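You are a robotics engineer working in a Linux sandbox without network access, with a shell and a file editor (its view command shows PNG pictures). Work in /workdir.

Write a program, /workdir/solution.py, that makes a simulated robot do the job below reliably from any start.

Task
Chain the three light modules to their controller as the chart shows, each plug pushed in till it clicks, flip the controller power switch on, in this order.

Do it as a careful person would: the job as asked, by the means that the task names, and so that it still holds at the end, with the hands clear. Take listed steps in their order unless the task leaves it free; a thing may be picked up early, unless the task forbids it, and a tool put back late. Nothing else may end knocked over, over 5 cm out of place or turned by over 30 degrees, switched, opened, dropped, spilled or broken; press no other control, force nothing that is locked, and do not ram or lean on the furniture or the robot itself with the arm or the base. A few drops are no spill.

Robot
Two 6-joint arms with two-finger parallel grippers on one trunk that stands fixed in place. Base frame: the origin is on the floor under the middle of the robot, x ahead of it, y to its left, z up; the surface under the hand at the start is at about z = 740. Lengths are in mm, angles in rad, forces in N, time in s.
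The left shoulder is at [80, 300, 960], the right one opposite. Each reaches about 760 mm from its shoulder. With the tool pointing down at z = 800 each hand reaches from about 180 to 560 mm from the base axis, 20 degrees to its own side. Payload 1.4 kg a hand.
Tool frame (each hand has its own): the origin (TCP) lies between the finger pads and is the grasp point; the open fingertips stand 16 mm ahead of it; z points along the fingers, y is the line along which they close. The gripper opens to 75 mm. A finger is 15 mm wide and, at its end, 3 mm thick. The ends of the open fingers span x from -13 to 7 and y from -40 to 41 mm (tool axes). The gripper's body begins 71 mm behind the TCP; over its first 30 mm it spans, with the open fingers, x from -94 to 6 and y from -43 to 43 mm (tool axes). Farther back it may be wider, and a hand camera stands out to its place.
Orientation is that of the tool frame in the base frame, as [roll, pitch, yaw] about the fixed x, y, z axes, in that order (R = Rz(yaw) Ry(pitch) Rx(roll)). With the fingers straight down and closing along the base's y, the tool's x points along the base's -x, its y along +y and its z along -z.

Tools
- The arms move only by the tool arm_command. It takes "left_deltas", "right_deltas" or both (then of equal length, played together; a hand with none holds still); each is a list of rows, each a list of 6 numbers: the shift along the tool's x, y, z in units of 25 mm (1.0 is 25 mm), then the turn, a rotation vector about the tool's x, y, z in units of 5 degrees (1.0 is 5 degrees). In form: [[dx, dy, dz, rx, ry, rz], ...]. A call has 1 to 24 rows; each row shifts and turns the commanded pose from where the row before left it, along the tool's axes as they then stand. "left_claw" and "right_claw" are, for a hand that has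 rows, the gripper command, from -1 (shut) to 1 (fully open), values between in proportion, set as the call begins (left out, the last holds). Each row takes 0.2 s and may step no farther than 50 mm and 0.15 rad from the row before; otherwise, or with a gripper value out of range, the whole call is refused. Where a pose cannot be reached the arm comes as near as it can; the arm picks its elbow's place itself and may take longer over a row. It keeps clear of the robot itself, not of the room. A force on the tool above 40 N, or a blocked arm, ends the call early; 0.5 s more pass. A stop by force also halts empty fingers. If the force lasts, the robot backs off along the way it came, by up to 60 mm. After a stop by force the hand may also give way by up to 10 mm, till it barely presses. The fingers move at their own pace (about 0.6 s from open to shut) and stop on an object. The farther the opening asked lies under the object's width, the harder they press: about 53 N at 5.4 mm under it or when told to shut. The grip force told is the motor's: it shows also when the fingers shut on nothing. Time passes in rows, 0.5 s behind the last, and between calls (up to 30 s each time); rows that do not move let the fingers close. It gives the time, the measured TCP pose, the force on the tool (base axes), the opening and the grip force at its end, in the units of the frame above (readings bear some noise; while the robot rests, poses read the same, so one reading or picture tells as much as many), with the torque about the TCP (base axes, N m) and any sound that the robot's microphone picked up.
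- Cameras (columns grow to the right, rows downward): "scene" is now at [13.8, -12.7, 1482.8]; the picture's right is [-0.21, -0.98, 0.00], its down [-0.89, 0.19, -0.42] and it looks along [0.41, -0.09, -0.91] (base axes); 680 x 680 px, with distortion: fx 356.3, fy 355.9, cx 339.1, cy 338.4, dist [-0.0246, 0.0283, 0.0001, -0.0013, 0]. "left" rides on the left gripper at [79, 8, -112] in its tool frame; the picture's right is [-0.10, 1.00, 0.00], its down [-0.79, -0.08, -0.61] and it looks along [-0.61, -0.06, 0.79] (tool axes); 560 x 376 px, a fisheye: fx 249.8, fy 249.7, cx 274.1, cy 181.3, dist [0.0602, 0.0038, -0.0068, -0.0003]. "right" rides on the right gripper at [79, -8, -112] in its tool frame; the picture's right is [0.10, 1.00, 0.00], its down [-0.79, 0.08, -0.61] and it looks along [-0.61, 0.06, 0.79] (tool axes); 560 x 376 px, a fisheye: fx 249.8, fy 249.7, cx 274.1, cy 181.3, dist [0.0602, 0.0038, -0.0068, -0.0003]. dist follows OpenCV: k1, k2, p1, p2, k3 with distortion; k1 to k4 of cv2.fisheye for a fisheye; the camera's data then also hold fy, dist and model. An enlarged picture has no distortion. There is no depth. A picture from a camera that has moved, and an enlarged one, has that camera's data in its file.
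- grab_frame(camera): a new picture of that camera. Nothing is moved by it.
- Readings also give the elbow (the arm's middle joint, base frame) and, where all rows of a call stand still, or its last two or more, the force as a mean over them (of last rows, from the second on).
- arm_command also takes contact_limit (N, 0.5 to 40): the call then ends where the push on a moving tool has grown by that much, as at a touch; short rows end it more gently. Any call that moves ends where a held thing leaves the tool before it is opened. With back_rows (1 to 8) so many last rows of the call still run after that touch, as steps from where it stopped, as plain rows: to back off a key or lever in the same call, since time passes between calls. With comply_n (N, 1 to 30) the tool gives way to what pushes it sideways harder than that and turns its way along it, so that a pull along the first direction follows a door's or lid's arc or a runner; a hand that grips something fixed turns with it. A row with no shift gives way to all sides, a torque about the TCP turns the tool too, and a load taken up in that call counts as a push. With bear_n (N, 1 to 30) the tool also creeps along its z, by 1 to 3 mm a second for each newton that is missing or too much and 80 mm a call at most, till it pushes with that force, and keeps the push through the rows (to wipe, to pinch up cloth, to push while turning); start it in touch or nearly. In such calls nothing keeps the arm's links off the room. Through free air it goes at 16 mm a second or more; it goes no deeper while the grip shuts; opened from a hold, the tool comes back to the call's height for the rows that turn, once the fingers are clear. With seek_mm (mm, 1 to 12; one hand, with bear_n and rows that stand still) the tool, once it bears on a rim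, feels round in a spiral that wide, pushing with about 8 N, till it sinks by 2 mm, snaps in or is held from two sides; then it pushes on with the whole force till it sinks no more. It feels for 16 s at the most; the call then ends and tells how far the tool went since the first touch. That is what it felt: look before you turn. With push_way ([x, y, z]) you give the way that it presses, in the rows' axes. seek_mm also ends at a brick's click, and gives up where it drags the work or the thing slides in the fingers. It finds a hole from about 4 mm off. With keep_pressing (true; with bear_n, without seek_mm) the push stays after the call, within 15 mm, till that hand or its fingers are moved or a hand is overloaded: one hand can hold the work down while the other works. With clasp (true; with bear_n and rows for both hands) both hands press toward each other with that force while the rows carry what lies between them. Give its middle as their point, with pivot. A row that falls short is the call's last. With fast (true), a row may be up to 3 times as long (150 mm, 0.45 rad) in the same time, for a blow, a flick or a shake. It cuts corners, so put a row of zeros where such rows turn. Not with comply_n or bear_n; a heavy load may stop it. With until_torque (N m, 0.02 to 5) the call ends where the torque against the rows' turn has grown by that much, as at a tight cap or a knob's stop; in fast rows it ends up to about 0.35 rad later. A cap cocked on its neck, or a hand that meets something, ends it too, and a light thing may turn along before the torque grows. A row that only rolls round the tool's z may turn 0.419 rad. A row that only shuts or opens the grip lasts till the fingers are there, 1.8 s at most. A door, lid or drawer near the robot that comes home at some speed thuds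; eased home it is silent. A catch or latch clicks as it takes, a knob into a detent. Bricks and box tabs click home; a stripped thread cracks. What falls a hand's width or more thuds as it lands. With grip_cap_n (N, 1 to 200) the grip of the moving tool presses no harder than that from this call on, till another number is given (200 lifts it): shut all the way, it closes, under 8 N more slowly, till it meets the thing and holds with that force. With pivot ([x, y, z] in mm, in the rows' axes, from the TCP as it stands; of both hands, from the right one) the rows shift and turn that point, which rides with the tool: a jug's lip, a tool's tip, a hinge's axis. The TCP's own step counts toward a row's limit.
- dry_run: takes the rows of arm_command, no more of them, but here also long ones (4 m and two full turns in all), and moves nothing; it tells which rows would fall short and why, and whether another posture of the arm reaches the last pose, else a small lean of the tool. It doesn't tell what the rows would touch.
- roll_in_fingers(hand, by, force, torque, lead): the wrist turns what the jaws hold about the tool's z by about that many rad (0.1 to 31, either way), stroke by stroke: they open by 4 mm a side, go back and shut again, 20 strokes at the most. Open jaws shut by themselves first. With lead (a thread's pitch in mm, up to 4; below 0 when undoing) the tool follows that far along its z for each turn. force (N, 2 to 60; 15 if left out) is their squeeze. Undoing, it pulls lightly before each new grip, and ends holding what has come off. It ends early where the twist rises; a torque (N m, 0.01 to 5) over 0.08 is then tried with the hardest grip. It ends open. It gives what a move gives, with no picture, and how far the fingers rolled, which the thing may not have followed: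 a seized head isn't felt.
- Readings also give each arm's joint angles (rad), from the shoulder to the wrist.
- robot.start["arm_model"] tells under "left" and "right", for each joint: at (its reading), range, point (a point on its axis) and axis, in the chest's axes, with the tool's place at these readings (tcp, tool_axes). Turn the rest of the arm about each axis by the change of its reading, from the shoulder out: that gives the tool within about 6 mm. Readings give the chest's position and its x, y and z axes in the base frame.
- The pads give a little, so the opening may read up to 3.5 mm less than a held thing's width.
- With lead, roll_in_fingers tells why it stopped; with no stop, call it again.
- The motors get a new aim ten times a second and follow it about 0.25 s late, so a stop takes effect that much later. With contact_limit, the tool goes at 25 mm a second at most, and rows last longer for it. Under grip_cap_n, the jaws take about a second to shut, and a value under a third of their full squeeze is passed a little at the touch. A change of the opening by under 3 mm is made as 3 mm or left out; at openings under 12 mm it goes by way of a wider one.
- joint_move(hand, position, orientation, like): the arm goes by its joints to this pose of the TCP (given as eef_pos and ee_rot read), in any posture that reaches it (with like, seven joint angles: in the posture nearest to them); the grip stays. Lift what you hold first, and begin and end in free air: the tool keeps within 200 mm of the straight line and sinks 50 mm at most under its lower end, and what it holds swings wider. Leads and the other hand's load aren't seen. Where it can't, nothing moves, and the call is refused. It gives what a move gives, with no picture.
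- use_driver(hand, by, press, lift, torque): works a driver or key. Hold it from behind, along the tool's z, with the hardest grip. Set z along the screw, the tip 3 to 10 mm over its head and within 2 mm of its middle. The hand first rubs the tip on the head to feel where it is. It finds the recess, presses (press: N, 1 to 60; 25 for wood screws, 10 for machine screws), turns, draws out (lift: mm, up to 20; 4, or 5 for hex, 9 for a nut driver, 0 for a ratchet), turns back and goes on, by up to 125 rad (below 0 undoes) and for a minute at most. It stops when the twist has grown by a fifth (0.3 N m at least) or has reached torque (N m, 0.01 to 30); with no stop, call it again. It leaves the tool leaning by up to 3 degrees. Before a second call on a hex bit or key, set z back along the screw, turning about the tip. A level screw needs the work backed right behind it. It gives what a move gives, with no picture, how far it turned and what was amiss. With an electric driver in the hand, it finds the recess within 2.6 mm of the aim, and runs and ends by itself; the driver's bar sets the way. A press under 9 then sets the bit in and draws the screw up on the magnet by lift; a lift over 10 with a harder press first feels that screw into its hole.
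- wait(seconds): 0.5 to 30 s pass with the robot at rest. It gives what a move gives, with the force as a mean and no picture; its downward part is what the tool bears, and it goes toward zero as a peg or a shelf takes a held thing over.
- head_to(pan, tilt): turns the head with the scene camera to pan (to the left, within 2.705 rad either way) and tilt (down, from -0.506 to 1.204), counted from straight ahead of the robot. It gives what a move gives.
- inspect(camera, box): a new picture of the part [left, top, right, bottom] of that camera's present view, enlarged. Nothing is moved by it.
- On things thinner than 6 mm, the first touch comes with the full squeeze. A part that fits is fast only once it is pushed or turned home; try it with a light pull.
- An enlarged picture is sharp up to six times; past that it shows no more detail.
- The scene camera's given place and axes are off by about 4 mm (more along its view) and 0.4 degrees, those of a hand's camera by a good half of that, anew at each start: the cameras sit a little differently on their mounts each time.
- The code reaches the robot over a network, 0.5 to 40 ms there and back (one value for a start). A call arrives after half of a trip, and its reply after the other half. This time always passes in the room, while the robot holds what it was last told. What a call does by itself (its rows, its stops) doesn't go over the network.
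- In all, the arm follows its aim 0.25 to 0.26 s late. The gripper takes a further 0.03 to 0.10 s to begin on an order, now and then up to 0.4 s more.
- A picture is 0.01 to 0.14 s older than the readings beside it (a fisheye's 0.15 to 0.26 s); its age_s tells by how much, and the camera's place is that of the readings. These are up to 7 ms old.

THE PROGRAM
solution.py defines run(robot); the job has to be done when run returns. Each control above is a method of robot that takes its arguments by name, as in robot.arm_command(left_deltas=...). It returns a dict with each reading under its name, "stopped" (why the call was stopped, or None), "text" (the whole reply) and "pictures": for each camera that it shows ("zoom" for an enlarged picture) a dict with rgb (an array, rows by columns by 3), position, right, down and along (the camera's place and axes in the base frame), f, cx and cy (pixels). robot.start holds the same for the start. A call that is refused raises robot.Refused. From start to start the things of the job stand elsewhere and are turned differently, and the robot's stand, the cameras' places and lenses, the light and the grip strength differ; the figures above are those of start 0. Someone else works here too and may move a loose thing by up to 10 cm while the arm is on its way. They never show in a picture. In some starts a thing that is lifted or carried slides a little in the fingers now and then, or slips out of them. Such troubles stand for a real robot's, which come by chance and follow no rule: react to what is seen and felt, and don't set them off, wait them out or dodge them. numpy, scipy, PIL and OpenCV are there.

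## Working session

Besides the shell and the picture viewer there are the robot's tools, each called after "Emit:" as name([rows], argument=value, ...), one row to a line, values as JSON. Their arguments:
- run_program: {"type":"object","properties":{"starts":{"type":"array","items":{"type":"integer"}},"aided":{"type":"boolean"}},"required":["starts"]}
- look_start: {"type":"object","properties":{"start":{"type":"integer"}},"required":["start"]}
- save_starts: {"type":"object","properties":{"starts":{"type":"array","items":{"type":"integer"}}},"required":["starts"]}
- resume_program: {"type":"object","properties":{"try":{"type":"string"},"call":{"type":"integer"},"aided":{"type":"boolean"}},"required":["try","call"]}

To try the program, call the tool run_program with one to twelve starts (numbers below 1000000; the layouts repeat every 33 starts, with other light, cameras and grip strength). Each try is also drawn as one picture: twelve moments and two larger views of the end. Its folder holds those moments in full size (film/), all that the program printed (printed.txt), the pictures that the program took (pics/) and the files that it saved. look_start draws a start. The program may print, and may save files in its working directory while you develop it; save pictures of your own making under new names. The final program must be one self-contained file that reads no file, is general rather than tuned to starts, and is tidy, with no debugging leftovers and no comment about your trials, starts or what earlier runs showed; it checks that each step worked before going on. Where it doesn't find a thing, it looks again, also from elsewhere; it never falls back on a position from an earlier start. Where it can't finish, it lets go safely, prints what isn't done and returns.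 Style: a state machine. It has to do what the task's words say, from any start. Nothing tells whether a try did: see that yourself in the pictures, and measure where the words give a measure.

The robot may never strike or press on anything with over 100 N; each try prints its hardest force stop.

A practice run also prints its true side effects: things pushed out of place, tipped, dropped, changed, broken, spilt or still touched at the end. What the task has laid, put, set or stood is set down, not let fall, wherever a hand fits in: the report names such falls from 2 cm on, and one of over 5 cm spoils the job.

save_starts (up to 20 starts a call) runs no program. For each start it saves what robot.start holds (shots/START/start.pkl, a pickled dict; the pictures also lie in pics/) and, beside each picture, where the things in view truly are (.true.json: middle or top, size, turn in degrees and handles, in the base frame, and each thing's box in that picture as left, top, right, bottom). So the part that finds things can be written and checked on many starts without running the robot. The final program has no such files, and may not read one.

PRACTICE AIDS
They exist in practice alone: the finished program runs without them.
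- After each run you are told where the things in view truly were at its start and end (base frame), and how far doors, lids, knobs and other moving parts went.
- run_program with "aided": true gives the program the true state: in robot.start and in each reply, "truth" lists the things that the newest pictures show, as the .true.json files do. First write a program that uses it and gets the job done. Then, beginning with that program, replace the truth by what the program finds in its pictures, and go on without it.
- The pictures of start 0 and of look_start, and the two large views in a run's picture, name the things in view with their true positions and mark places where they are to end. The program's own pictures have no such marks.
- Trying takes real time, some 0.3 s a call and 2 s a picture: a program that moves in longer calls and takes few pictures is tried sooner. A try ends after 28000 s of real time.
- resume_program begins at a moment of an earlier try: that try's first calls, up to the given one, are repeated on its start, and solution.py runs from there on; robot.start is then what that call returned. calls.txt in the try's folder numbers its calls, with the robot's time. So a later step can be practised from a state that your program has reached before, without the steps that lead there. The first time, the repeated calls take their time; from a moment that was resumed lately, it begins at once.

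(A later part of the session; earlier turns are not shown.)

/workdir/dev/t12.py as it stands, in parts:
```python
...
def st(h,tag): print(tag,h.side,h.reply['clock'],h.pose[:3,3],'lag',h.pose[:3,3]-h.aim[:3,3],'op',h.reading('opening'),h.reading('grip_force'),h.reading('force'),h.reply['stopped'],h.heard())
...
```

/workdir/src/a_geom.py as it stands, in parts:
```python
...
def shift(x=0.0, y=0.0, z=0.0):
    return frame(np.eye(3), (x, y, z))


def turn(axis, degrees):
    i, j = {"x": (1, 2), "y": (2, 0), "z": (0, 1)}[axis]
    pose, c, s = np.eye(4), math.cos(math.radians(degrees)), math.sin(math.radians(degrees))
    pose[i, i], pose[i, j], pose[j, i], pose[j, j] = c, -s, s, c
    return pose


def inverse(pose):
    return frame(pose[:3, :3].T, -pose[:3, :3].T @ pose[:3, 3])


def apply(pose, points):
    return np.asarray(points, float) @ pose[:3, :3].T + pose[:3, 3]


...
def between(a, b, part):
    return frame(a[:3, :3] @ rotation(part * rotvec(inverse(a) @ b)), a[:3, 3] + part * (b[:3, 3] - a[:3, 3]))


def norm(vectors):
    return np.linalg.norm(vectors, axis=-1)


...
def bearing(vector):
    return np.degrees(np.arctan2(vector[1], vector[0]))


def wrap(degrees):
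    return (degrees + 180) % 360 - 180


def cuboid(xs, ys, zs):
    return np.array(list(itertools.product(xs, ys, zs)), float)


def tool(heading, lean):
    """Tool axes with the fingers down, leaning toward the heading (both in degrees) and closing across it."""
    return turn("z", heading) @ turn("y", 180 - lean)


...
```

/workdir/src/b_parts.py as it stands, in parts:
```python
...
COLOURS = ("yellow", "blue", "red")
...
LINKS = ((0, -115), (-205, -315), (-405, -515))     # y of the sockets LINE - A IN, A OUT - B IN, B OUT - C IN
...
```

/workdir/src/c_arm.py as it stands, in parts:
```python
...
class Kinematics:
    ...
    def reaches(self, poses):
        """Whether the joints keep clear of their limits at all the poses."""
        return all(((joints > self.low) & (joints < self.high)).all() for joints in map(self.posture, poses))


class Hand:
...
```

```bash
cd /workdir && cat > src/d_plan.py <<'E'
# ---------------------------------------------------------------- planning, in the bench frame (the rail frame at bench level)

PLUG_GRASP = shift(-8, 0, 10.5) @ tool(0, 38)       # the tool in the plug frame
PLUG_Z = 7.0
HANG = 190.0            # from the middle of the cord to the tips
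SPREAD = 38.0           # from the middle line of a laid lead to each plug
CARRY_HEIGHT = 232.0
RAIL_TOP = 88.0
BENCH_SPAN = (-790, 290)


def gripper_points():
    corners = np.array([[6.5, 14, 16], [-6, 14, 16], [-53, 25, -33], [-73, 43, -42], [-94, 43, -71], [-94, 43, -110]])
    edge = np.vstack([np.linspace(a, b, 5) for a, b in zip(corners, corners[1:])])
    rest = [[6, 43, -71], [6, 30, -35], [94, 23, -97], [94, 23, -127]]
    return np.vstack([edge, rest]) * np.array([[[1, 1, 1]], [[1, -1, 1]]])


GRIPPER = gripper_points().reshape(-1, 3)


def clears_rail(pose, margin=10.0, top=RAIL_TOP):
    x, _, z = apply(pose, GRIPPER).T
    return not np.any((x > -margin) & (z < top + margin))


def direction(degrees):
    return np.array([math.cos(math.radians(degrees)), math.sin(math.radians(degrees))])


class Spot:
    """Where a lead lies: the point where its cord is held, and the way from there to its plugs."""

    def __init__(self, point, facing, hang=HANG, spread=SPREAD):
        self.point, self.facing, self.hang, self.spread = np.array(point, float), facing, hang, spread

    def places(self, along, across):
        return (self.point + cuboid(along, across, [0])[:, :2] @ [direction(self.facing), direction(self.facing + 90)])

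    def plugs(self):
        return self.places(self.hang - np.arange(5, 55, 8), (-self.spread, self.spread))

    def whole(self):
        return self.places(np.arange(0, self.hang, 8), (-self.spread, 0, self.spread))


def before_sockets(y, hang=HANG, spread=SPREAD):
    """Spots from which plugs can be taken to sockets round y, the best first."""
    options = sorted(itertools.product((0, -25, 25, -50, 50), (0, -15, 15, -30, 30)), key=lambda o: abs(o[0]) + 2 * abs(o[1]))
    return [Spot([-25 - 0.6 * abs(facing), y + aside] - hang * direction(facing), facing, hang, spread)
            for aside, facing in options]


def spare_spots():
    ys = np.arange(*BENCH_SPAN, 25)
    spots = [Spot([-25 - HANG, y], 0) for y in ys]
    spots += [Spot([x, y], facing) for x in (-125, -155, -95) for y in ys for facing in (90, -90)]
    return [spot for spot in spots if BENCH_SPAN[0] < spot.whole()[:, 1].min() and spot.whole()[:, 1].max() < BENCH_SPAN[1]]


class Carry:
    """One hand's way of lifting a lead by its cord and laying it down on another spot, latches up."""

    def __init__(self, hand, bench, start, tangent, lean):
        self.hand, self.bench, self.start, self.heading, self.lean = hand, bench, start, tangent, lean
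        self.shoulder = apply(inverse(bench), hand.arm.points[0])[:2]
        self.pinch = np.array([np.clip(lean / 4, -6, 6), 0, 16])
        self.grasp = self.pose(start.point, 0, tangent, 0)
        self.lift = self.transit = self.lay = None

    def pose(self, point, height, heading, bank):
        """The fingertips at a point; the tool banks away from the shoulder about the cord, for reach."""
        bank *= math.sin(math.radians(bearing(point - self.shoulder) - heading))
        return (self.bench @ shift(*point, height) @ turn("z", heading) @ turn("x", bank) @ tool(0, self.lean)
                @ shift(*-self.pinch))

    def can_grasp(self):
        return clears_rail(inverse(self.bench) @ self.grasp) and self.hand.arm.reaches([self.grasp, shift(z=70) @ self.grasp])

    def route(self, goal, bank):
        """Lays out the lift, the transit and the laying down. Gives whether the arm can follow them."""
        top, ahead = CARRY_HEIGHT - HANG + goal.hang, direction(goal.facing)
        tips, first = goal.point + goal.hang * ahead, np.minimum(self.start.point, [-90, np.inf])
        least = wrap(goal.facing - self.start.facing)
        for swing in (least, least - math.copysign(360, least))[:1 + (abs(least) > 130)]:
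            heading, last = self.heading + swing, tips - 45 * ahead
            if not self.hand.arm.reaches([self.pose(tips, goal.hang - 8, heading, bank)]):
                continue
            self.lift = [self.pose(self.start.point, 40, self.heading, 0), self.pose(first, top, self.heading, bank)]
            self.transit = [self.pose(first + part * (last - first), top, self.heading + part * swing, bank)
                            for part in np.linspace(0, 1, 6)[1:]]
            self.lay = [self.pose(tips - 35 * ahead, goal.hang + 8, heading, bank)]
            self.lay += [self.pose(tips - goal.hang * math.sin(a) * ahead, 12 + (goal.hang - 20) * math.cos(a), heading,
                                   bank * (0.5 + 0.5 * math.cos(a))) for a in np.linspace(0, math.pi / 2, 7)]
            if (self.hand.arm.reaches(self.transit + self.lay + self.lift + [between(*self.lift, 0.5)])
                    and clears_rail(inverse(self.bench) @ self.lay[-1])):
                return True
        return False


def plan_carry(hands, bench, start, tangent, goals):
    """The carry to the first of the goals that a hand can reach, or None."""
    carries = [Carry(hand, bench, start, tangent + half, lean) for lean in (12, 0, 24, -15, 36) for hand in hands for half in (0, 180)]
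    carries = [carry for carry in carries if carry.can_grasp()]
    for goal, carry, bank in itertools.product(goals, carries, (0, 25, 45, 60)):
        if carry.route(goal, bank):
            carry.goal = goal
            return carry
    return None


def plan_relay(hands, bench, start, tangent, stops, goals):
    """The carry to the first of the stops from which another carry reaches one of the goals, or None."""
    for stop in stops:
        carry = plan_carry(hands, bench, start, tangent, [stop])
        if carry and plan_carry(hands, bench, stop, stop.facing + 90, goals[:3]):
            return carry
    return None


E
cat > dev/o4.py <<'E'
import glob,pickle,time,json
for f in sorted(glob.glob('src/[abcd]_*.py')): exec(open(f).read())
np.set_printoptions(precision=0,suppress=True,linewidth=200)
class Rb: pass
rb=Rb(); rb.start=pickle.load(open('shots/14/start.pkl','rb'))
H=[Hand(rb,s) for s in ('left','right')]
def desc(c): return 'None' if c is None else '%s(%d,%d,%d)L%d'%(c.hand.side[0],*c.goal.point,c.goal.facing,c.lean)
for s in range(33):
    T={}
    for f in glob.glob('shots/%d/pics/*.true.json'%s):
        j=json.load(open(f)); j=j if isinstance(j,list) else [v for v in j.values() if isinstance(v,list)][0]
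        for t in j: T[t['name'],tuple(t['centre'])]=t
    sw=[t for t in T.values() if 'switch' in t['name']]
    if not sw: continue
    sw=sw[0]['centre']; bench=shift(sw[0]-49,sw[1]-60,740); out='%d %s'%(s,sw[:2]); t0=time.time()
    for c,link in zip(COLOURS,LINKS):
        P=[t for t in T.values() if t['name']==c+' plug']
        if len(P)<2: out+=' | ?'; continue
        f=P[0]['yaw']+90; p=apply(inverse(bench),np.mean([t['centre'] for t in P],0))[:2]-150*direction(f); st=Spot(p,f); goals=before_sockets(np.mean(link))
        if c=='red' and p[1]<40:
            k=plan_carry(H,bench,st,f+90,[g for g in spare_spots() if g.whole()[:,1].min()>45]); out+=' | aside '+desc(k)
            if k: st=k.goal; f=st.facing
        k=plan_carry(H,bench,st,f+90,goals); out+=' | '+c[0]+' '+desc(k)
        if k is None:
            stops=sorted(spare_spots(),key=lambda g:norm(g.point-st.point)); k=plan_relay(H,bench,st,f+90,stops,goals); out+=' via '+desc(k)
    print(out,round(time.time()-t0,1))
E
python3 dev/o4.py
```

```text
0 [555.0, 220.0] | y r(-207,-152,30)L0 | b r(-215,-260,0)L24 | aside l(-215,85,0)L12 | r r(-215,-435,0)L36 0.1
1 [555.0, 320.0] | y l(-215,-57,0)L24 | b r(-215,-260,0)L12 | aside l(-215,85,0)L12 | r l(-217,-410,-15)L12 0.0
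2 [555.0, 170.0] | y r(-207,-152,30)L12 | b r(-215,-260,0)L12 | aside l(-215,85,0)L12 | r r(-215,-435,0)L24 0.1
3 [555.0, 220.0] | y None via None | b r(-215,-260,0)L12 | aside l(-215,85,0)L24 | r r(-215,-435,0)L36 0.4
4 [555.0, 120.0] | y r(-207,-152,30)L24 | b None via None | aside l(-155,260,-90)L0 | r None via l(-155,60,-90)L12 0.8
5 [555.0, 170.0] | y None via None | b r(-215,-260,0)L12 | aside l(-215,85,0)L12 | r r(-215,-435,0)L24 0.4
6 [555.0, 270.0] | y l(-215,-57,0)L24 | b r(-215,-260,0)L12 | aside None | r None via None 0.4
7 [555.0, 220.0] | y l(-215,-57,0)L24 | b r(-215,-260,0)L36 | aside None | r None via None 0.4
8 [605.0, 170.0] | y r(-207,-152,30)L12 | b r(-215,-260,0)L12 | aside None | r None via None 0.4
9 [555.0, 220.0] | y l(-215,-57,0)L36 | b None via None | aside l(-215,85,0)L36 | r r(-215,-435,0)L36 0.4
10 [555.0, 220.0] | y l(-215,-57,0)L12 | b r(-215,-260,0)L36 | aside l(-215,85,0)L12 | r r(-215,-435,0)L36 0.0
11 [555.0, 170.0] | y l(-215,-57,0)L36 | b None via None | aside l(-215,85,0)L12 | r r(-215,-435,0)L24 0.4
12 [555.0, 220.0] | y l(-215,-57,0)L36 | b r(-215,-260,0)L12 | aside l(-215,85,0)L12 | r r(-215,-435,0)L36 0.0
13 [555.0, 170.0] | y l(-215,-57,0)L24 | b r(-215,-260,0)L12 | aside l(-215,85,0)L36 | r r(-215,-435,0)L24 0.1
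14 [555.0, 220.0] | y l(-215,-57,0)L24 | b r(-215,-260,0)L36 | aside l(-215,85,0)L24 | r r(-215,-435,0)L36 0.0
15 [555.0, 170.0] | y r(-207,-152,30)L12 | b r(-215,-260,0)L12 | aside l(-215,85,0)L36 | r r(-215,-435,0)L24 0.1
16 [555.0, 270.0] | y None via r(-95,-365,90)L24 | b r(-215,-260,0)L12 | aside None | r None via None 0.7
17 [555.0, 220.0] | y r(-207,-152,30)L0 | b r(-215,-260,0)L12 | aside l(-215,85,0)L12 | r r(-215,-435,0)L36 0.1
18 [555.0, 220.0] | y r(-207,-152,30)L0 | b r(-215,-260,0)L12 | aside l(-215,85,0)L24 | r r(-215,-435,0)L36 0.1
19 [555.0, 220.0] | y r(-207,-152,30)L0 | b None via None | aside l(-215,85,0)L12 | r r(-215,-435,0)L36 0.4
20 [555.0, 220.0] | y l(-215,-57,0)L24 | b r(-215,-260,0)L12 | aside l(-215,85,0)L24 | r r(-215,-435,0)L36 0.1
21 [605.0, 170.0] | y r(-207,-152,30)L12 | b r(-215,-260,0)L12 | aside l(-215,85,0)L24 | r r(-217,-410,-15)L36 0.1
22 [555.0, 220.0] | y l(-215,-57,0)L24 | b r(-215,-260,0)L12 | aside l(-215,85,0)L24 | r r(-215,-435,0)L36 0.0
23 [555.0, 320.0] | y l(-215,-57,0)L36 | b None via None | aside l(-215,85,0)L12 | r l(-217,-410,-15)L12 0.4
24 [605.0, 170.0] | y r(-207,-202,30)L36 | b None via None | aside l(-215,85,0)L36 | r r(-217,-410,-15)L36 0.4
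25 [555.0, 220.0] | y l(-215,-57,0)L36 | b r(-215,-260,0)L12 | aside l(-215,85,0)L12 | r r(-215,-435,0)L36 0.0
26 [555.0, 220.0] | y l(-215,-57,0)L24 | b r(-215,-260,0)L24 | aside l(-215,85,0)L12 | r r(-215,-435,0)L36 0.0
27 [555.0, 220.0] | y None via None | b r(-215,-260,0)L12 | aside l(-215,85,0)L12 | r r(-215,-435,0)L36 0.4
28 [605.0, 170.0] | y l(-215,-57,0)L36 | b r(-215,-260,0)L12 | aside l(-215,85,0)L24 | r r(-217,-410,-15)L36 0.0
29 [605.0, 170.0] | y r(-207,-152,30)L12 | b r(-215,-260,0)L24 | aside l(-215,85,0)L12 | r r(-217,-410,-15)L36 0.1
30 [555.0, 120.0] | y r(-207,-152,30)L24 | b None via None | aside l(-215,85,0)L12 | r r(-217,-410,-15)L24 0.4
31 [605.0, 170.0] | y r(-207,-152,30)L12 | b r(-215,-260,0)L12 | aside l(-215,85,0)L12 | r r(-217,-410,-15)L36 0.1
32 [605.0, 170.0] | y r(-207,-152,30)L12 | b r(-215,-260,0)L12 | aside l(-215,85,0)L36 | r r(-217,-410,-15)L36 0.1
```

```bash
cd /workdir && python3 - <<'E'
s=open('src/d_plan.py').read()
s=s[:s.index('class Spot:')]+'''class Spot:
    """A place to lay a lead: the point between its tips, the way they face, and how unwelcome the place is."""

    def __init__(self, tips, facing, cost=0.0, spread=SPREAD):
        self.tips, self.facing, self.cost, self.spread = np.array(tips, float), facing, cost, spread

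    def places(self, behind, across):
        return self.tips + cuboid(behind, across, [0])[:, :2] @ [-direction(self.facing), direction(self.facing + 90)]

    def plugs(self):
        return self.places(np.arange(5, 55, 8), (-self.spread, self.spread))

    def whole(self):
        return self.places(np.arange(0, HANG, 8), (-self.spread, 0, self.spread))

    def hold(self):
        return Hold(self.places([HANG - 8], [0])[0], self.facing, HANG)


class Hold:
    """A point to pinch a cord at, the side to which the latches will face when it hangs, and how far it will hang."""

    def __init__(self, point, facing, hang, cost=0.0):
        self.point, self.facing, self.hang, self.cost = point, facing, hang, cost


def spots_before(y, spread=SPREAD):
    """Spots from which plugs can be taken to the sockets round y."""
    return [Spot([-25 - 0.6 * abs(facing), y + aside], facing, 0.6 * abs(aside) + 1.5 * abs(facing), spread)
            for aside in (0, -25, 25, -50, 50) for facing in (0, -15, 15, -30, 30)]


def spare_spots():
    ys = np.arange(*BENCH_SPAN, 25)
    spots = [Spot([-25, y], 0) for y in ys]
    spots += [Spot([x, y], facing, 30) for x in (-130, -160) for y in ys for facing in (90, -90)]
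    return [spot for spot in spots if BENCH_SPAN[0] < spot.whole()[:, 1].min() and spot.whole()[:, 1].max() < BENCH_SPAN[1]]


class Carry:
    """One hand's way of lifting a lead by its cord and laying it down on a spot, latches up."""

    LEAN_COSTS = {12: 0, 0: 5, -15: 15, 24: 20, 36: 60}

    def __init__(self, hand, bench, hold, side, lean):
        self.hand, self.bench, self.hold, self.heading, self.lean = hand, bench, hold, hold.facing + side, lean
        self.cost = hold.cost + self.LEAN_COSTS[lean]
        self.shoulder = apply(inverse(bench), hand.arm.points[0])[:2]
        self.grasp = self.pose(hold.point, 0, self.heading, 0)
        self.lift = self.transit = self.lay = self.spot = None

    def pose(self, point, height, heading, bank):
        """The fingertips at a point; the tool banks away from the shoulder about the cord, for reach."""
        bank *= math.sin(math.radians(bearing(point - self.shoulder) - heading))
        return (self.bench @ shift(*point, height) @ turn("z", heading) @ turn("x", bank) @ tool(0, self.lean)
                @ shift(-min(6, max(-6, self.lean / 4)), 0, -16))

    def can_grasp(self):
        return self.hand.arm.reaches([self.grasp, shift(z=70) @ self.grasp]) and clears_rail(inverse(self.bench) @ self.grasp)

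    def route(self, spot, bank):
        """Lays out the lift, the transit and the laying down. Gives whether the arm can follow them."""
        hang, ahead, least = self.hold.hang, direction(spot.facing), wrap(spot.facing - self.hold.facing)
        top, heading = hang + CARRY_CLEARANCE, self.heading + least
        if not self.hand.arm.reaches([self.pose(spot.tips, hang - 8, heading, bank)]):
            return False
        first, last = np.minimum(self.hold.point, [-90, np.inf]), spot.tips - 45 * ahead
        self.spot = spot
        self.lift = [self.pose(self.hold.point, 40, self.heading, 0), self.pose(first, top, self.heading, bank)]
        self.lay = [self.pose(spot.tips - 35 * ahead, hang + 8, heading, bank)]
        self.lay += [self.pose(spot.tips - (hang - 8) * math.sin(a) * ahead, 14 + (hang - 22) * math.cos(a), heading,
                               bank * (0.5 + 0.5 * math.cos(a))) for a in np.linspace(0, math.pi / 2, 7)]
        for swing in (least, least - math.copysign(360, least)):
            self.transit = [self.pose(first + part * (last - first), top, self.heading + part * swing, bank)
                            for part in np.linspace(0, 1, 7)[1:]]
            if self.hand.arm.reaches(self.transit + self.lift + self.lay + [between(*self.lift, 0.5)]):
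                return clears_rail(inverse(self.bench) @ self.lay[-1])
        return False


def carries(hands, bench, holds, spots):
    """The possible carries from the holds to the spots, the most welcome first."""
    grasps = [Carry(*way) for way in itertools.product(hands, [bench], holds, (90, -90), Carry.LEAN_COSTS)]
    options = itertools.product(filter(Carry.can_grasp, grasps), spots, (0, 25, 45, 60))
    for carry, spot, bank in sorted(options, key=lambda o: o[0].cost + o[1].cost + 0.3 * o[2]):
        if carry.route(spot, bank):
            yield carry


def plan_carry(hands, bench, holds, goals, stops):
    """A carry to one of the goals, else to a stop from which a second carry gets there; or None."""
    direct = next(carries(hands, bench, holds, goals), None)
    if direct:
        return direct
    onward = [stop for stop in stops if next(carries(hands, bench, [stop.hold()], goals), None)]
    return next(carries(hands, bench, holds, onward), None)


'''
s=s.replace("CARRY_HEIGHT = 232.0\n","CARRY_CLEARANCE = 42.0\n")
open('src/d_plan.py','w').write(s)
s=open('dev/o4.py').read()
s=s[:s.index('def desc')]+'''
def desc(c): return 'None' if c is None else '%s(%d,%d,%d)L%d d%d'%(c.hand.side[0],*c.spot.tips,c.spot.facing,c.lean,c.hold.hang-HANG)
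def holds(p,f): return [Hold(p+50*direction(f)-50*direction(f+np.degrees(d/50)),f+np.degrees(d/50),HANG+abs(d),1.5*abs(d)) for d in (0,15,-15,30,-30,45,-45,60,-60)]
'''+s[s.index('for s in range(33)'):s.index("        f=P[0]['yaw']")]+'''
        f=P[0]['yaw']+90; p=apply(inverse(bench),np.mean([t['centre'] for t in P],0))[:2]-150*direction(f); hs=holds(p,f); goals=spots_before(np.mean(link))
        if c=='red' and p[1]<40:
            k=plan_carry(H,bench,hs,[g for g in spare_spots() if g.whole()[:,1].min()>45],[]); out+=' | aside '+desc(k)
            if k: hs=[k.spot.hold()]
        k=plan_carry(H,bench,hs,goals,spare_spots()); out+=' | '+c[0]+' '+desc(k)+('' if k is None or k.spot in goals else ' RELAY')
    print(out,round(time.time()-t0,1))
'''
open('dev/o4.py','w').write(s)
E
python3 dev/o4.py
```

```text
0 [555.0, 220.0] | y r(-43,-57,30)L12 d0 | b r(-25,-260,0)L24 d0 | aside l(-25,85,0)L12 d0 | r l(-43,-435,-30)L12 d0 0.1
1 [555.0, 320.0] | y l(-25,-57,0)L24 d0 | b r(-25,-260,0)L12 d0 | aside l(-25,85,0)L0 d0 | r l(-34,-460,-15)L12 d0 0.1
2 [555.0, 170.0] | y r(-43,-57,30)L12 d0 | b r(-25,-260,0)L12 d0 | aside l(-25,85,0)L12 d0 | r r(-34,-460,-15)L36 d0 0.2
3 [555.0, 220.0] | y l(-25,-57,0)L36 d30 | b r(-25,-260,0)L12 d0 | aside l(-25,85,0)L24 d0 | r l(-43,-435,-30)L12 d0 0.1
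4 [555.0, 120.0] | y r(-43,-57,30)L24 d0 | b r(-25,-260,0)L36 d15 | aside l(-160,60,-90)L0 d0 | r l(-25,110,0)L0 d0 RELAY 1.7
5 [555.0, 170.0] | y r(-43,-107,30)L24 d45 | b r(-25,-260,0)L12 d0 | aside l(-25,85,0)L12 d0 | r r(-34,-460,-15)L36 d0 0.2
6 [555.0, 270.0] | y l(-25,-57,0)L24 d0 | b r(-25,-260,0)L12 d0 | aside l(-25,85,0)L24 d30 | r l(-34,-460,-15)L24 d0 0.2
7 [555.0, 220.0] | y l(-25,-57,0)L24 d0 | b r(-25,-260,0)L24 d15 | aside l(-25,85,0)L36 d15 | r l(-43,-435,-30)L12 d0 0.1
8 [605.0, 170.0] | y r(-43,-57,30)L12 d0 | b r(-25,-260,0)L12 d0 | aside l(-25,85,0)L24 d15 | r r(-34,-460,-15)L36 d0 0.1
9 [555.0, 220.0] | y l(-25,-57,0)L24 d15 | b r(-25,-260,0)L36 d30 | aside l(-25,85,0)L24 d15 | r l(-43,-435,-30)L12 d0 0.2
10 [555.0, 220.0] | y l(-25,-57,0)L12 d0 | b r(-25,-260,0)L24 d15 | aside l(-25,85,0)L12 d0 | r l(-43,-435,-30)L12 d0 0.1
11 [555.0, 170.0] | y r(-43,-57,30)L12 d0 | b r(-25,-260,0)L24 d30 | aside l(-25,85,0)L12 d0 | r r(-34,-460,-15)L36 d0 0.2
12 [555.0, 220.0] | y r(-43,-57,30)L12 d0 | b r(-25,-260,0)L12 d0 | aside l(-25,85,0)L12 d0 | r l(-43,-435,-30)L12 d0 0.1
13 [555.0, 170.0] | y l(-25,-57,0)L24 d0 | b r(-25,-260,0)L12 d0 | aside l(-25,85,0)L24 d15 | r r(-34,-460,-15)L36 d0 0.2
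14 [555.0, 220.0] | y l(-25,-57,0)L24 d0 | b r(-25,-260,0)L24 d15 | aside l(-25,85,0)L24 d0 | r l(-43,-435,-30)L12 d0 0.1
15 [555.0, 170.0] | y r(-43,-57,30)L12 d0 | b r(-25,-260,0)L12 d0 | aside l(-25,85,0)L24 d15 | r r(-34,-460,-15)L36 d0 0.2
16 [555.0, 270.0] | y l(-25,-57,0)L36 d15 | b r(-25,-260,0)L12 d0 | aside l(-25,85,0)L24 d45 | r l(-34,-460,-15)L24 d0 0.2
17 [555.0, 220.0] | y r(-43,-57,30)L12 d0 | b r(-25,-260,0)L12 d0 | aside l(-25,85,0)L12 d0 | r l(-43,-435,-30)L12 d0 0.1
18 [555.0, 220.0] | y r(-43,-57,30)L12 d0 | b r(-25,-260,0)L12 d0 | aside l(-25,85,0)L24 d0 | r l(-43,-435,-30)L12 d0 0.1
19 [555.0, 220.0] | y r(-43,-57,30)L12 d0 | b r(-25,-260,0)L24 d30 | aside l(-25,85,0)L12 d0 | r l(-43,-435,-30)L12 d0 0.1
20 [555.0, 220.0] | y l(-25,-57,0)L12 d0 | b r(-25,-260,0)L12 d0 | aside l(-25,85,0)L24 d0 | r l(-43,-435,-30)L12 d0 0.1
21 [605.0, 170.0] | y r(-43,-57,30)L12 d0 | b r(-25,-260,0)L12 d0 | aside l(-25,85,0)L24 d0 | r r(-34,-460,-15)L36 d0 0.2
22 [555.0, 220.0] | y l(-25,-57,0)L24 d0 | b r(-25,-260,0)L12 d0 | aside l(-25,85,0)L24 d0 | r l(-43,-435,-30)L12 d0 0.1
23 [555.0, 320.0] | y l(-25,-57,0)L24 d15 | b r(-25,-260,0)L36 d30 | aside l(-25,85,0)L0 d0 | r l(-34,-460,-15)L12 d0 0.1
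24 [605.0, 170.0] | y r(-43,-57,30)L24 d15 | b r(-25,-260,0)L24 d30 | aside l(-25,85,0)L24 d15 | r r(-34,-460,-15)L36 d0 0.2
25 [555.0, 220.0] | y r(-43,-57,30)L12 d0 | b r(-25,-260,0)L12 d0 | aside l(-25,85,0)L12 d0 | r l(-43,-435,-30)L12 d0 0.1
26 [555.0, 220.0] | y l(-25,-57,0)L24 d0 | b r(-25,-260,0)L24 d0 | aside l(-25,85,0)L12 d0 | r l(-43,-435,-30)L12 d0 0.1
27 [555.0, 220.0] | y l(-25,-57,0)L36 d45 | b r(-25,-260,0)L12 d0 | aside l(-25,85,0)L12 d0 | r l(-43,-435,-30)L12 d0 0.1
28 [605.0, 170.0] | y r(-34,-57,15)L-15 d0 | b r(-25,-260,0)L12 d0 | aside l(-25,85,0)L24 d0 | r r(-34,-460,-15)L36 d0 0.2
29 [605.0, 170.0] | y r(-43,-57,30)L12 d0 | b r(-25,-260,0)L24 d0 | aside l(-25,85,0)L12 d0 | r r(-34,-460,-15)L36 d0 0.1
30 [555.0, 120.0] | y r(-43,-57,30)L24 d0 | b r(-25,-260,0)L24 d15 | aside l(-25,85,0)L12 d0 | r r(-34,-460,-15)L24 d0 0.1
31 [605.0, 170.0] | y r(-43,-57,30)L12 d0 | b r(-25,-260,0)L12 d0 | aside l(-25,85,0)L12 d0 | r r(-34,-460,-15)L36 d0 0.1
32 [605.0, 170.0] | y r(-43,-57,30)L12 d0 | b r(-25,-260,0)L12 d0 | aside l(-25,85,0)L24 d15 | r r(-34,-460,-15)L36 d0 0.1
```

```bash
cd /workdir && ls && ls src dev && wc -l src/*
```

```text
dev
pics
runs
shots
solution.py
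src
start0
v
dev:
an1.py
base.py
cal.pkl
calib.py
calplug.py
exp.py
model.py
mont.py
o1.py
o2.py
o3.py
o4.py
plot.py
t1.py
t10.py
t11.py
t12.py
t2.py
t3.py
t4.py
t5.py
t6.py
t7.py
t8.py
t9.py
vis.py

src:
a_geom.py
b_parts.py
c_arm.py
d_plan.py
  211 src/a_geom.py
  207 src/b_parts.py
  143 src/c_arm.py
  128 src/d_plan.py
  689 total
```

```bash
cd /workdir && cat src/a_geom.py
```

```text
"""Chains three light modules to their controller with three patch leads, then switches the controller on.

Lengths are in mm, angles in rad (degrees where a name says so), forces in N. Poses are 4 x 4 matrices.
Plug frame: origin in the middle of the body, x toward the tip, z toward the latch.
Rail frame: origin in the mouth of the LINE socket, x into the sockets, z up.
"""
import itertools
import math

import cv2
import numpy as np
from scipy import ndimage, sparse
from scipy.sparse.csgraph import dijkstra
from scipy.spatial.transform import Rotation


# ---------------------------------------------------------------- geometry

def rotation(vector):
    return Rotation.from_rotvec(vector).as_matrix()


def rotvec(matrix):
    return Rotation.from_matrix(matrix[:3, :3]).as_rotvec()


def frame(axes, origin=(0, 0, 0)):
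    pose = np.eye(4)
    pose[:3, :3], pose[:3, 3] = axes, origin
    return pose


def shift(x=0.0, y=0.0, z=0.0):
    return frame(np.eye(3), (x, y, z))


def turn(axis, degrees):
    i, j = {"x": (1, 2), "y": (2, 0), "z": (0, 1)}[axis]
    pose, c, s = np.eye(4), math.cos(math.radians(degrees)), math.sin(math.radians(degrees))
    pose[i, i], pose[i, j], pose[j, i], pose[j, j] = c, -s, s, c
    return pose


def inverse(pose):
    return frame(pose[:3, :3].T, -pose[:3, :3].T @ pose[:3, 3])


def apply(pose, points):
    return np.asarray(points, float) @ pose[:3, :3].T + pose[:3, 3]


def nudged(pose, twist, centre):
    """The pose turned about the centre by twist[:3] and shifted by twist[3:]."""
    axes = rotation(twist[:3])
    return frame(axes, centre - axes @ centre + twist[3:]) @ pose


def between(a, b, part):
    return frame(a[:3, :3] @ rotation(part * rotvec(inverse(a) @ b)), a[:3, 3] + part * (b[:3, 3] - a[:3, 3]))


def norm(vectors):
    return np.linalg.norm(vectors, axis=-1)


def unit(vectors):
    return vectors / np.maximum(norm(vectors), 1e-9)[..., None]


def bearing(vector):
    return np.degrees(np.arctan2(vector[1], vector[0]))


def wrap(degrees):
    return (degrees + 180) % 360 - 180


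def cuboid(xs, ys, zs):
    return np.array(list(itertools.product(xs, ys, zs)), float)


def tool(heading, lean):
    """Tool axes with the fingers down, leaning toward the heading (both in degrees) and closing across it."""
    return turn("z", heading) @ turn("y", 180 - lean)


class Setback(Exception):
    """A step did not work out; the bench has to be looked at anew."""


# ---------------------------------------------------------------- pictures

class Picture:
    def __init__(self, data):
        self.data = data
        self.rgb = data["rgb"]
        self.place = np.array(data["position"], float)
        self.axes = np.array([data["right"], data["down"], data["along"]], float)
        self.focal = np.array([data["f"], data.get("fy", data["f"])], float)
        self.centre = np.array([data["cx"], data["cy"]], float)
        self.size = np.array(self.rgb.shape[1::-1])

    def moved(self, motion):
        right, down, along = self.axes @ motion[:3, :3].T
        return Picture(dict(self.data, position=apply(motion, self.place), right=right, down=down, along=along))

    def project(self, points):
        seen = (np.asarray(points, float) - self.place) @ self.axes.T
        flat, k = seen[..., :2] / np.maximum(seen[..., 2:], 1e-3), self.data.get("dist")
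        radius = norm(flat)[..., None] + 1e-9
        if self.data.get("model") == "fisheye":
            angle = np.arctan(radius)
            flat = flat / radius * angle * np.polyval([*k[3::-1], 1], angle ** 2)
        elif k is not None:
            flat = flat * np.polyval([k[1], k[0], 1], radius ** 2)
        return flat * self.focal + self.centre

    def ray(self, pixels):
        """Viewing directions of pixels of an enlarged picture."""
        flat = (np.asarray(pixels, float) - self.centre) / self.focal
        return unit(np.concatenate([flat, np.ones_like(flat[..., :1])], -1) @ self.axes)

    def on_plane(self, pixels, plane):
        """Where the pixels' rays meet the xy plane of a frame."""
        rays, up = self.ray(pixels), plane[:3, 2]
        return self.place + rays * (((plane[:3, 3] - self.place) @ up) / (rays @ up))[..., None]

    def holds(self, pixels, margin=0):
        return ((pixels >= margin) & (pixels <= self.size - 1 - margin)).all(-1)

    def box(self, points):
        """The square part of this view that holds the points."""
        pixels = self.project(points)
        half = min(np.ptp(pixels, axis=0).max() / 2, self.size.min() / 2 - 1)
        middle = np.clip((pixels.max(0) + pixels.min(0)) / 2, half, self.size - 1 - half)
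        return [int(round(v)) for v in np.r_[middle - half, middle + half]]

    def box_round(self, point, half):
        return self.box(point + half * np.array([[1, 0], [-1, 0], [0, 1], [0, -1]]) @ self.axes[:2])


def colour_mask(rgb, colour):
    r, g, b = np.moveaxis(cv2.GaussianBlur(rgb.astype(np.float32), (0, 0), 0.7), -1, 0)
    if colour == "yellow":
        return (np.minimum(r, g) - b > 0.35 * g + 8) & (g > 0.62 * r) & (g < 1.2 * r)
    if colour == "red":
        return r - np.maximum(g, b) > 0.38 * r + 8
    return (b - r > 0.38 * b + 8) & (b > 1.1 * g)


def colour_strength(rgb, colour):
    weights = {"yellow": (0.5, 0.5, -1), "red": (1, -0.5, -0.5), "blue": (-0.5, -0.5, 1), "grey": (1 / 3,) * 3}
    return cv2.GaussianBlur(rgb.astype(np.float32) @ np.float32(weights[colour]), (0, 0), 0.7)


def blobs(mask, least, most=np.inf):
    """Middles (column, row) of the mask's patches of a fitting area, the largest first."""
    _, _, stats, middles = cv2.connectedComponentsWithStats(mask.astype(np.uint8))
    areas = stats[1:, cv2.CC_STAT_AREA]
    return [middles[1 + i] for i in np.argsort(-areas) if least <= areas[i] <= most]


def disc(diameter):
    return cv2.getStructuringElement(cv2.MORPH_ELLIPSE, (diameter, diameter))


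def rising_edges(image, pixels, normals, reach, floor):
    """The steepest rise of the image along each normal, and whether there is one."""
    step = max(0.25, reach / 24)
    offsets = np.arange(-reach - 1, reach + 1.01, step)
    lines = pixels[:, None] + normals[:, None] * offsets[:, None]
    values = ndimage.map_coordinates(image, [lines[..., 1], lines[..., 0]], order=1, mode="nearest")
    slopes = ndimage.gaussian_filter1d(values, max(0.5, step) / step, axis=1, order=1, mode="nearest") / step
    best = np.clip((slopes * (1 - 0.3 * (offsets / (reach + 1)) ** 2)).argmax(1), 1, len(offsets) - 2)
    before, peak, after = (slopes[np.arange(len(best)), best + i] for i in (-1, 0, 1))
    offset = offsets[best] + step * np.clip((before - after) / 2 / np.minimum(before - 2 * peak + after, -1e-9), -1, 1)
    found = pixels + normals * offset[:, None]
    inside = ((found > 2) & (found < np.array(image.shape[::-1]) - 3)).all(1)
    return found, (peak > floor) & (abs(offset) < reach) & inside


def fit_edges(views, guess, centre, spread, reaches, twist=None):
    """Fits a model's edges to pictures. Each view is (picture, image, edges), where edges(picture, pose) gives
    model points and the directions in which the image rises there. Gives the pose and the share that fits."""
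    twist = np.zeros(6) if twist is None else twist
    prior = np.diag(1 / np.repeat(spread, 3) ** 2)
    for reach in reaches:
        pose, matches, total = nudged(guess, twist, centre), [], 0
        for picture, image, edges in views:
            points, normals = edges(picture, pose)
            pixels = picture.project(apply(pose, points))
            found, ok = rising_edges(image, pixels, normals, reach, 4)
            matches.append((picture, points[ok], found[ok], normals[ok]))
            total += picture.holds(pixels).sum()
        for _ in range(6):
            pose, matrix, vector, fitting = nudged(guess, twist, centre), prior.copy(), -prior @ twist, 0
            for picture, points, found, normals in matches:
                world = apply(pose, points)
                pixels = picture.project(world)
                slope = np.stack([((picture.project(world + e) - pixels) * normals).sum(1) * 100
                                  for e in np.eye(3) / 100], 1)
                jacobian = np.c_[np.cross(world - centre - twist[3:], slope), slope]
                miss = ((found - pixels) * normals).sum(1)
                weight = 1 / (1 + (miss / (0.4 * reach)) ** 2) ** 2 / (0.4 * reach) ** 2
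                matrix += jacobian.T @ (jacobian * weight[:, None])
                vector += jacobian.T @ (weight * miss)
                fitting += (abs(miss) < 0.8).sum()
            twist = twist + np.linalg.solve(matrix, vector)
    return nudged(guess, twist, centre), fitting / max(total, 1)
```

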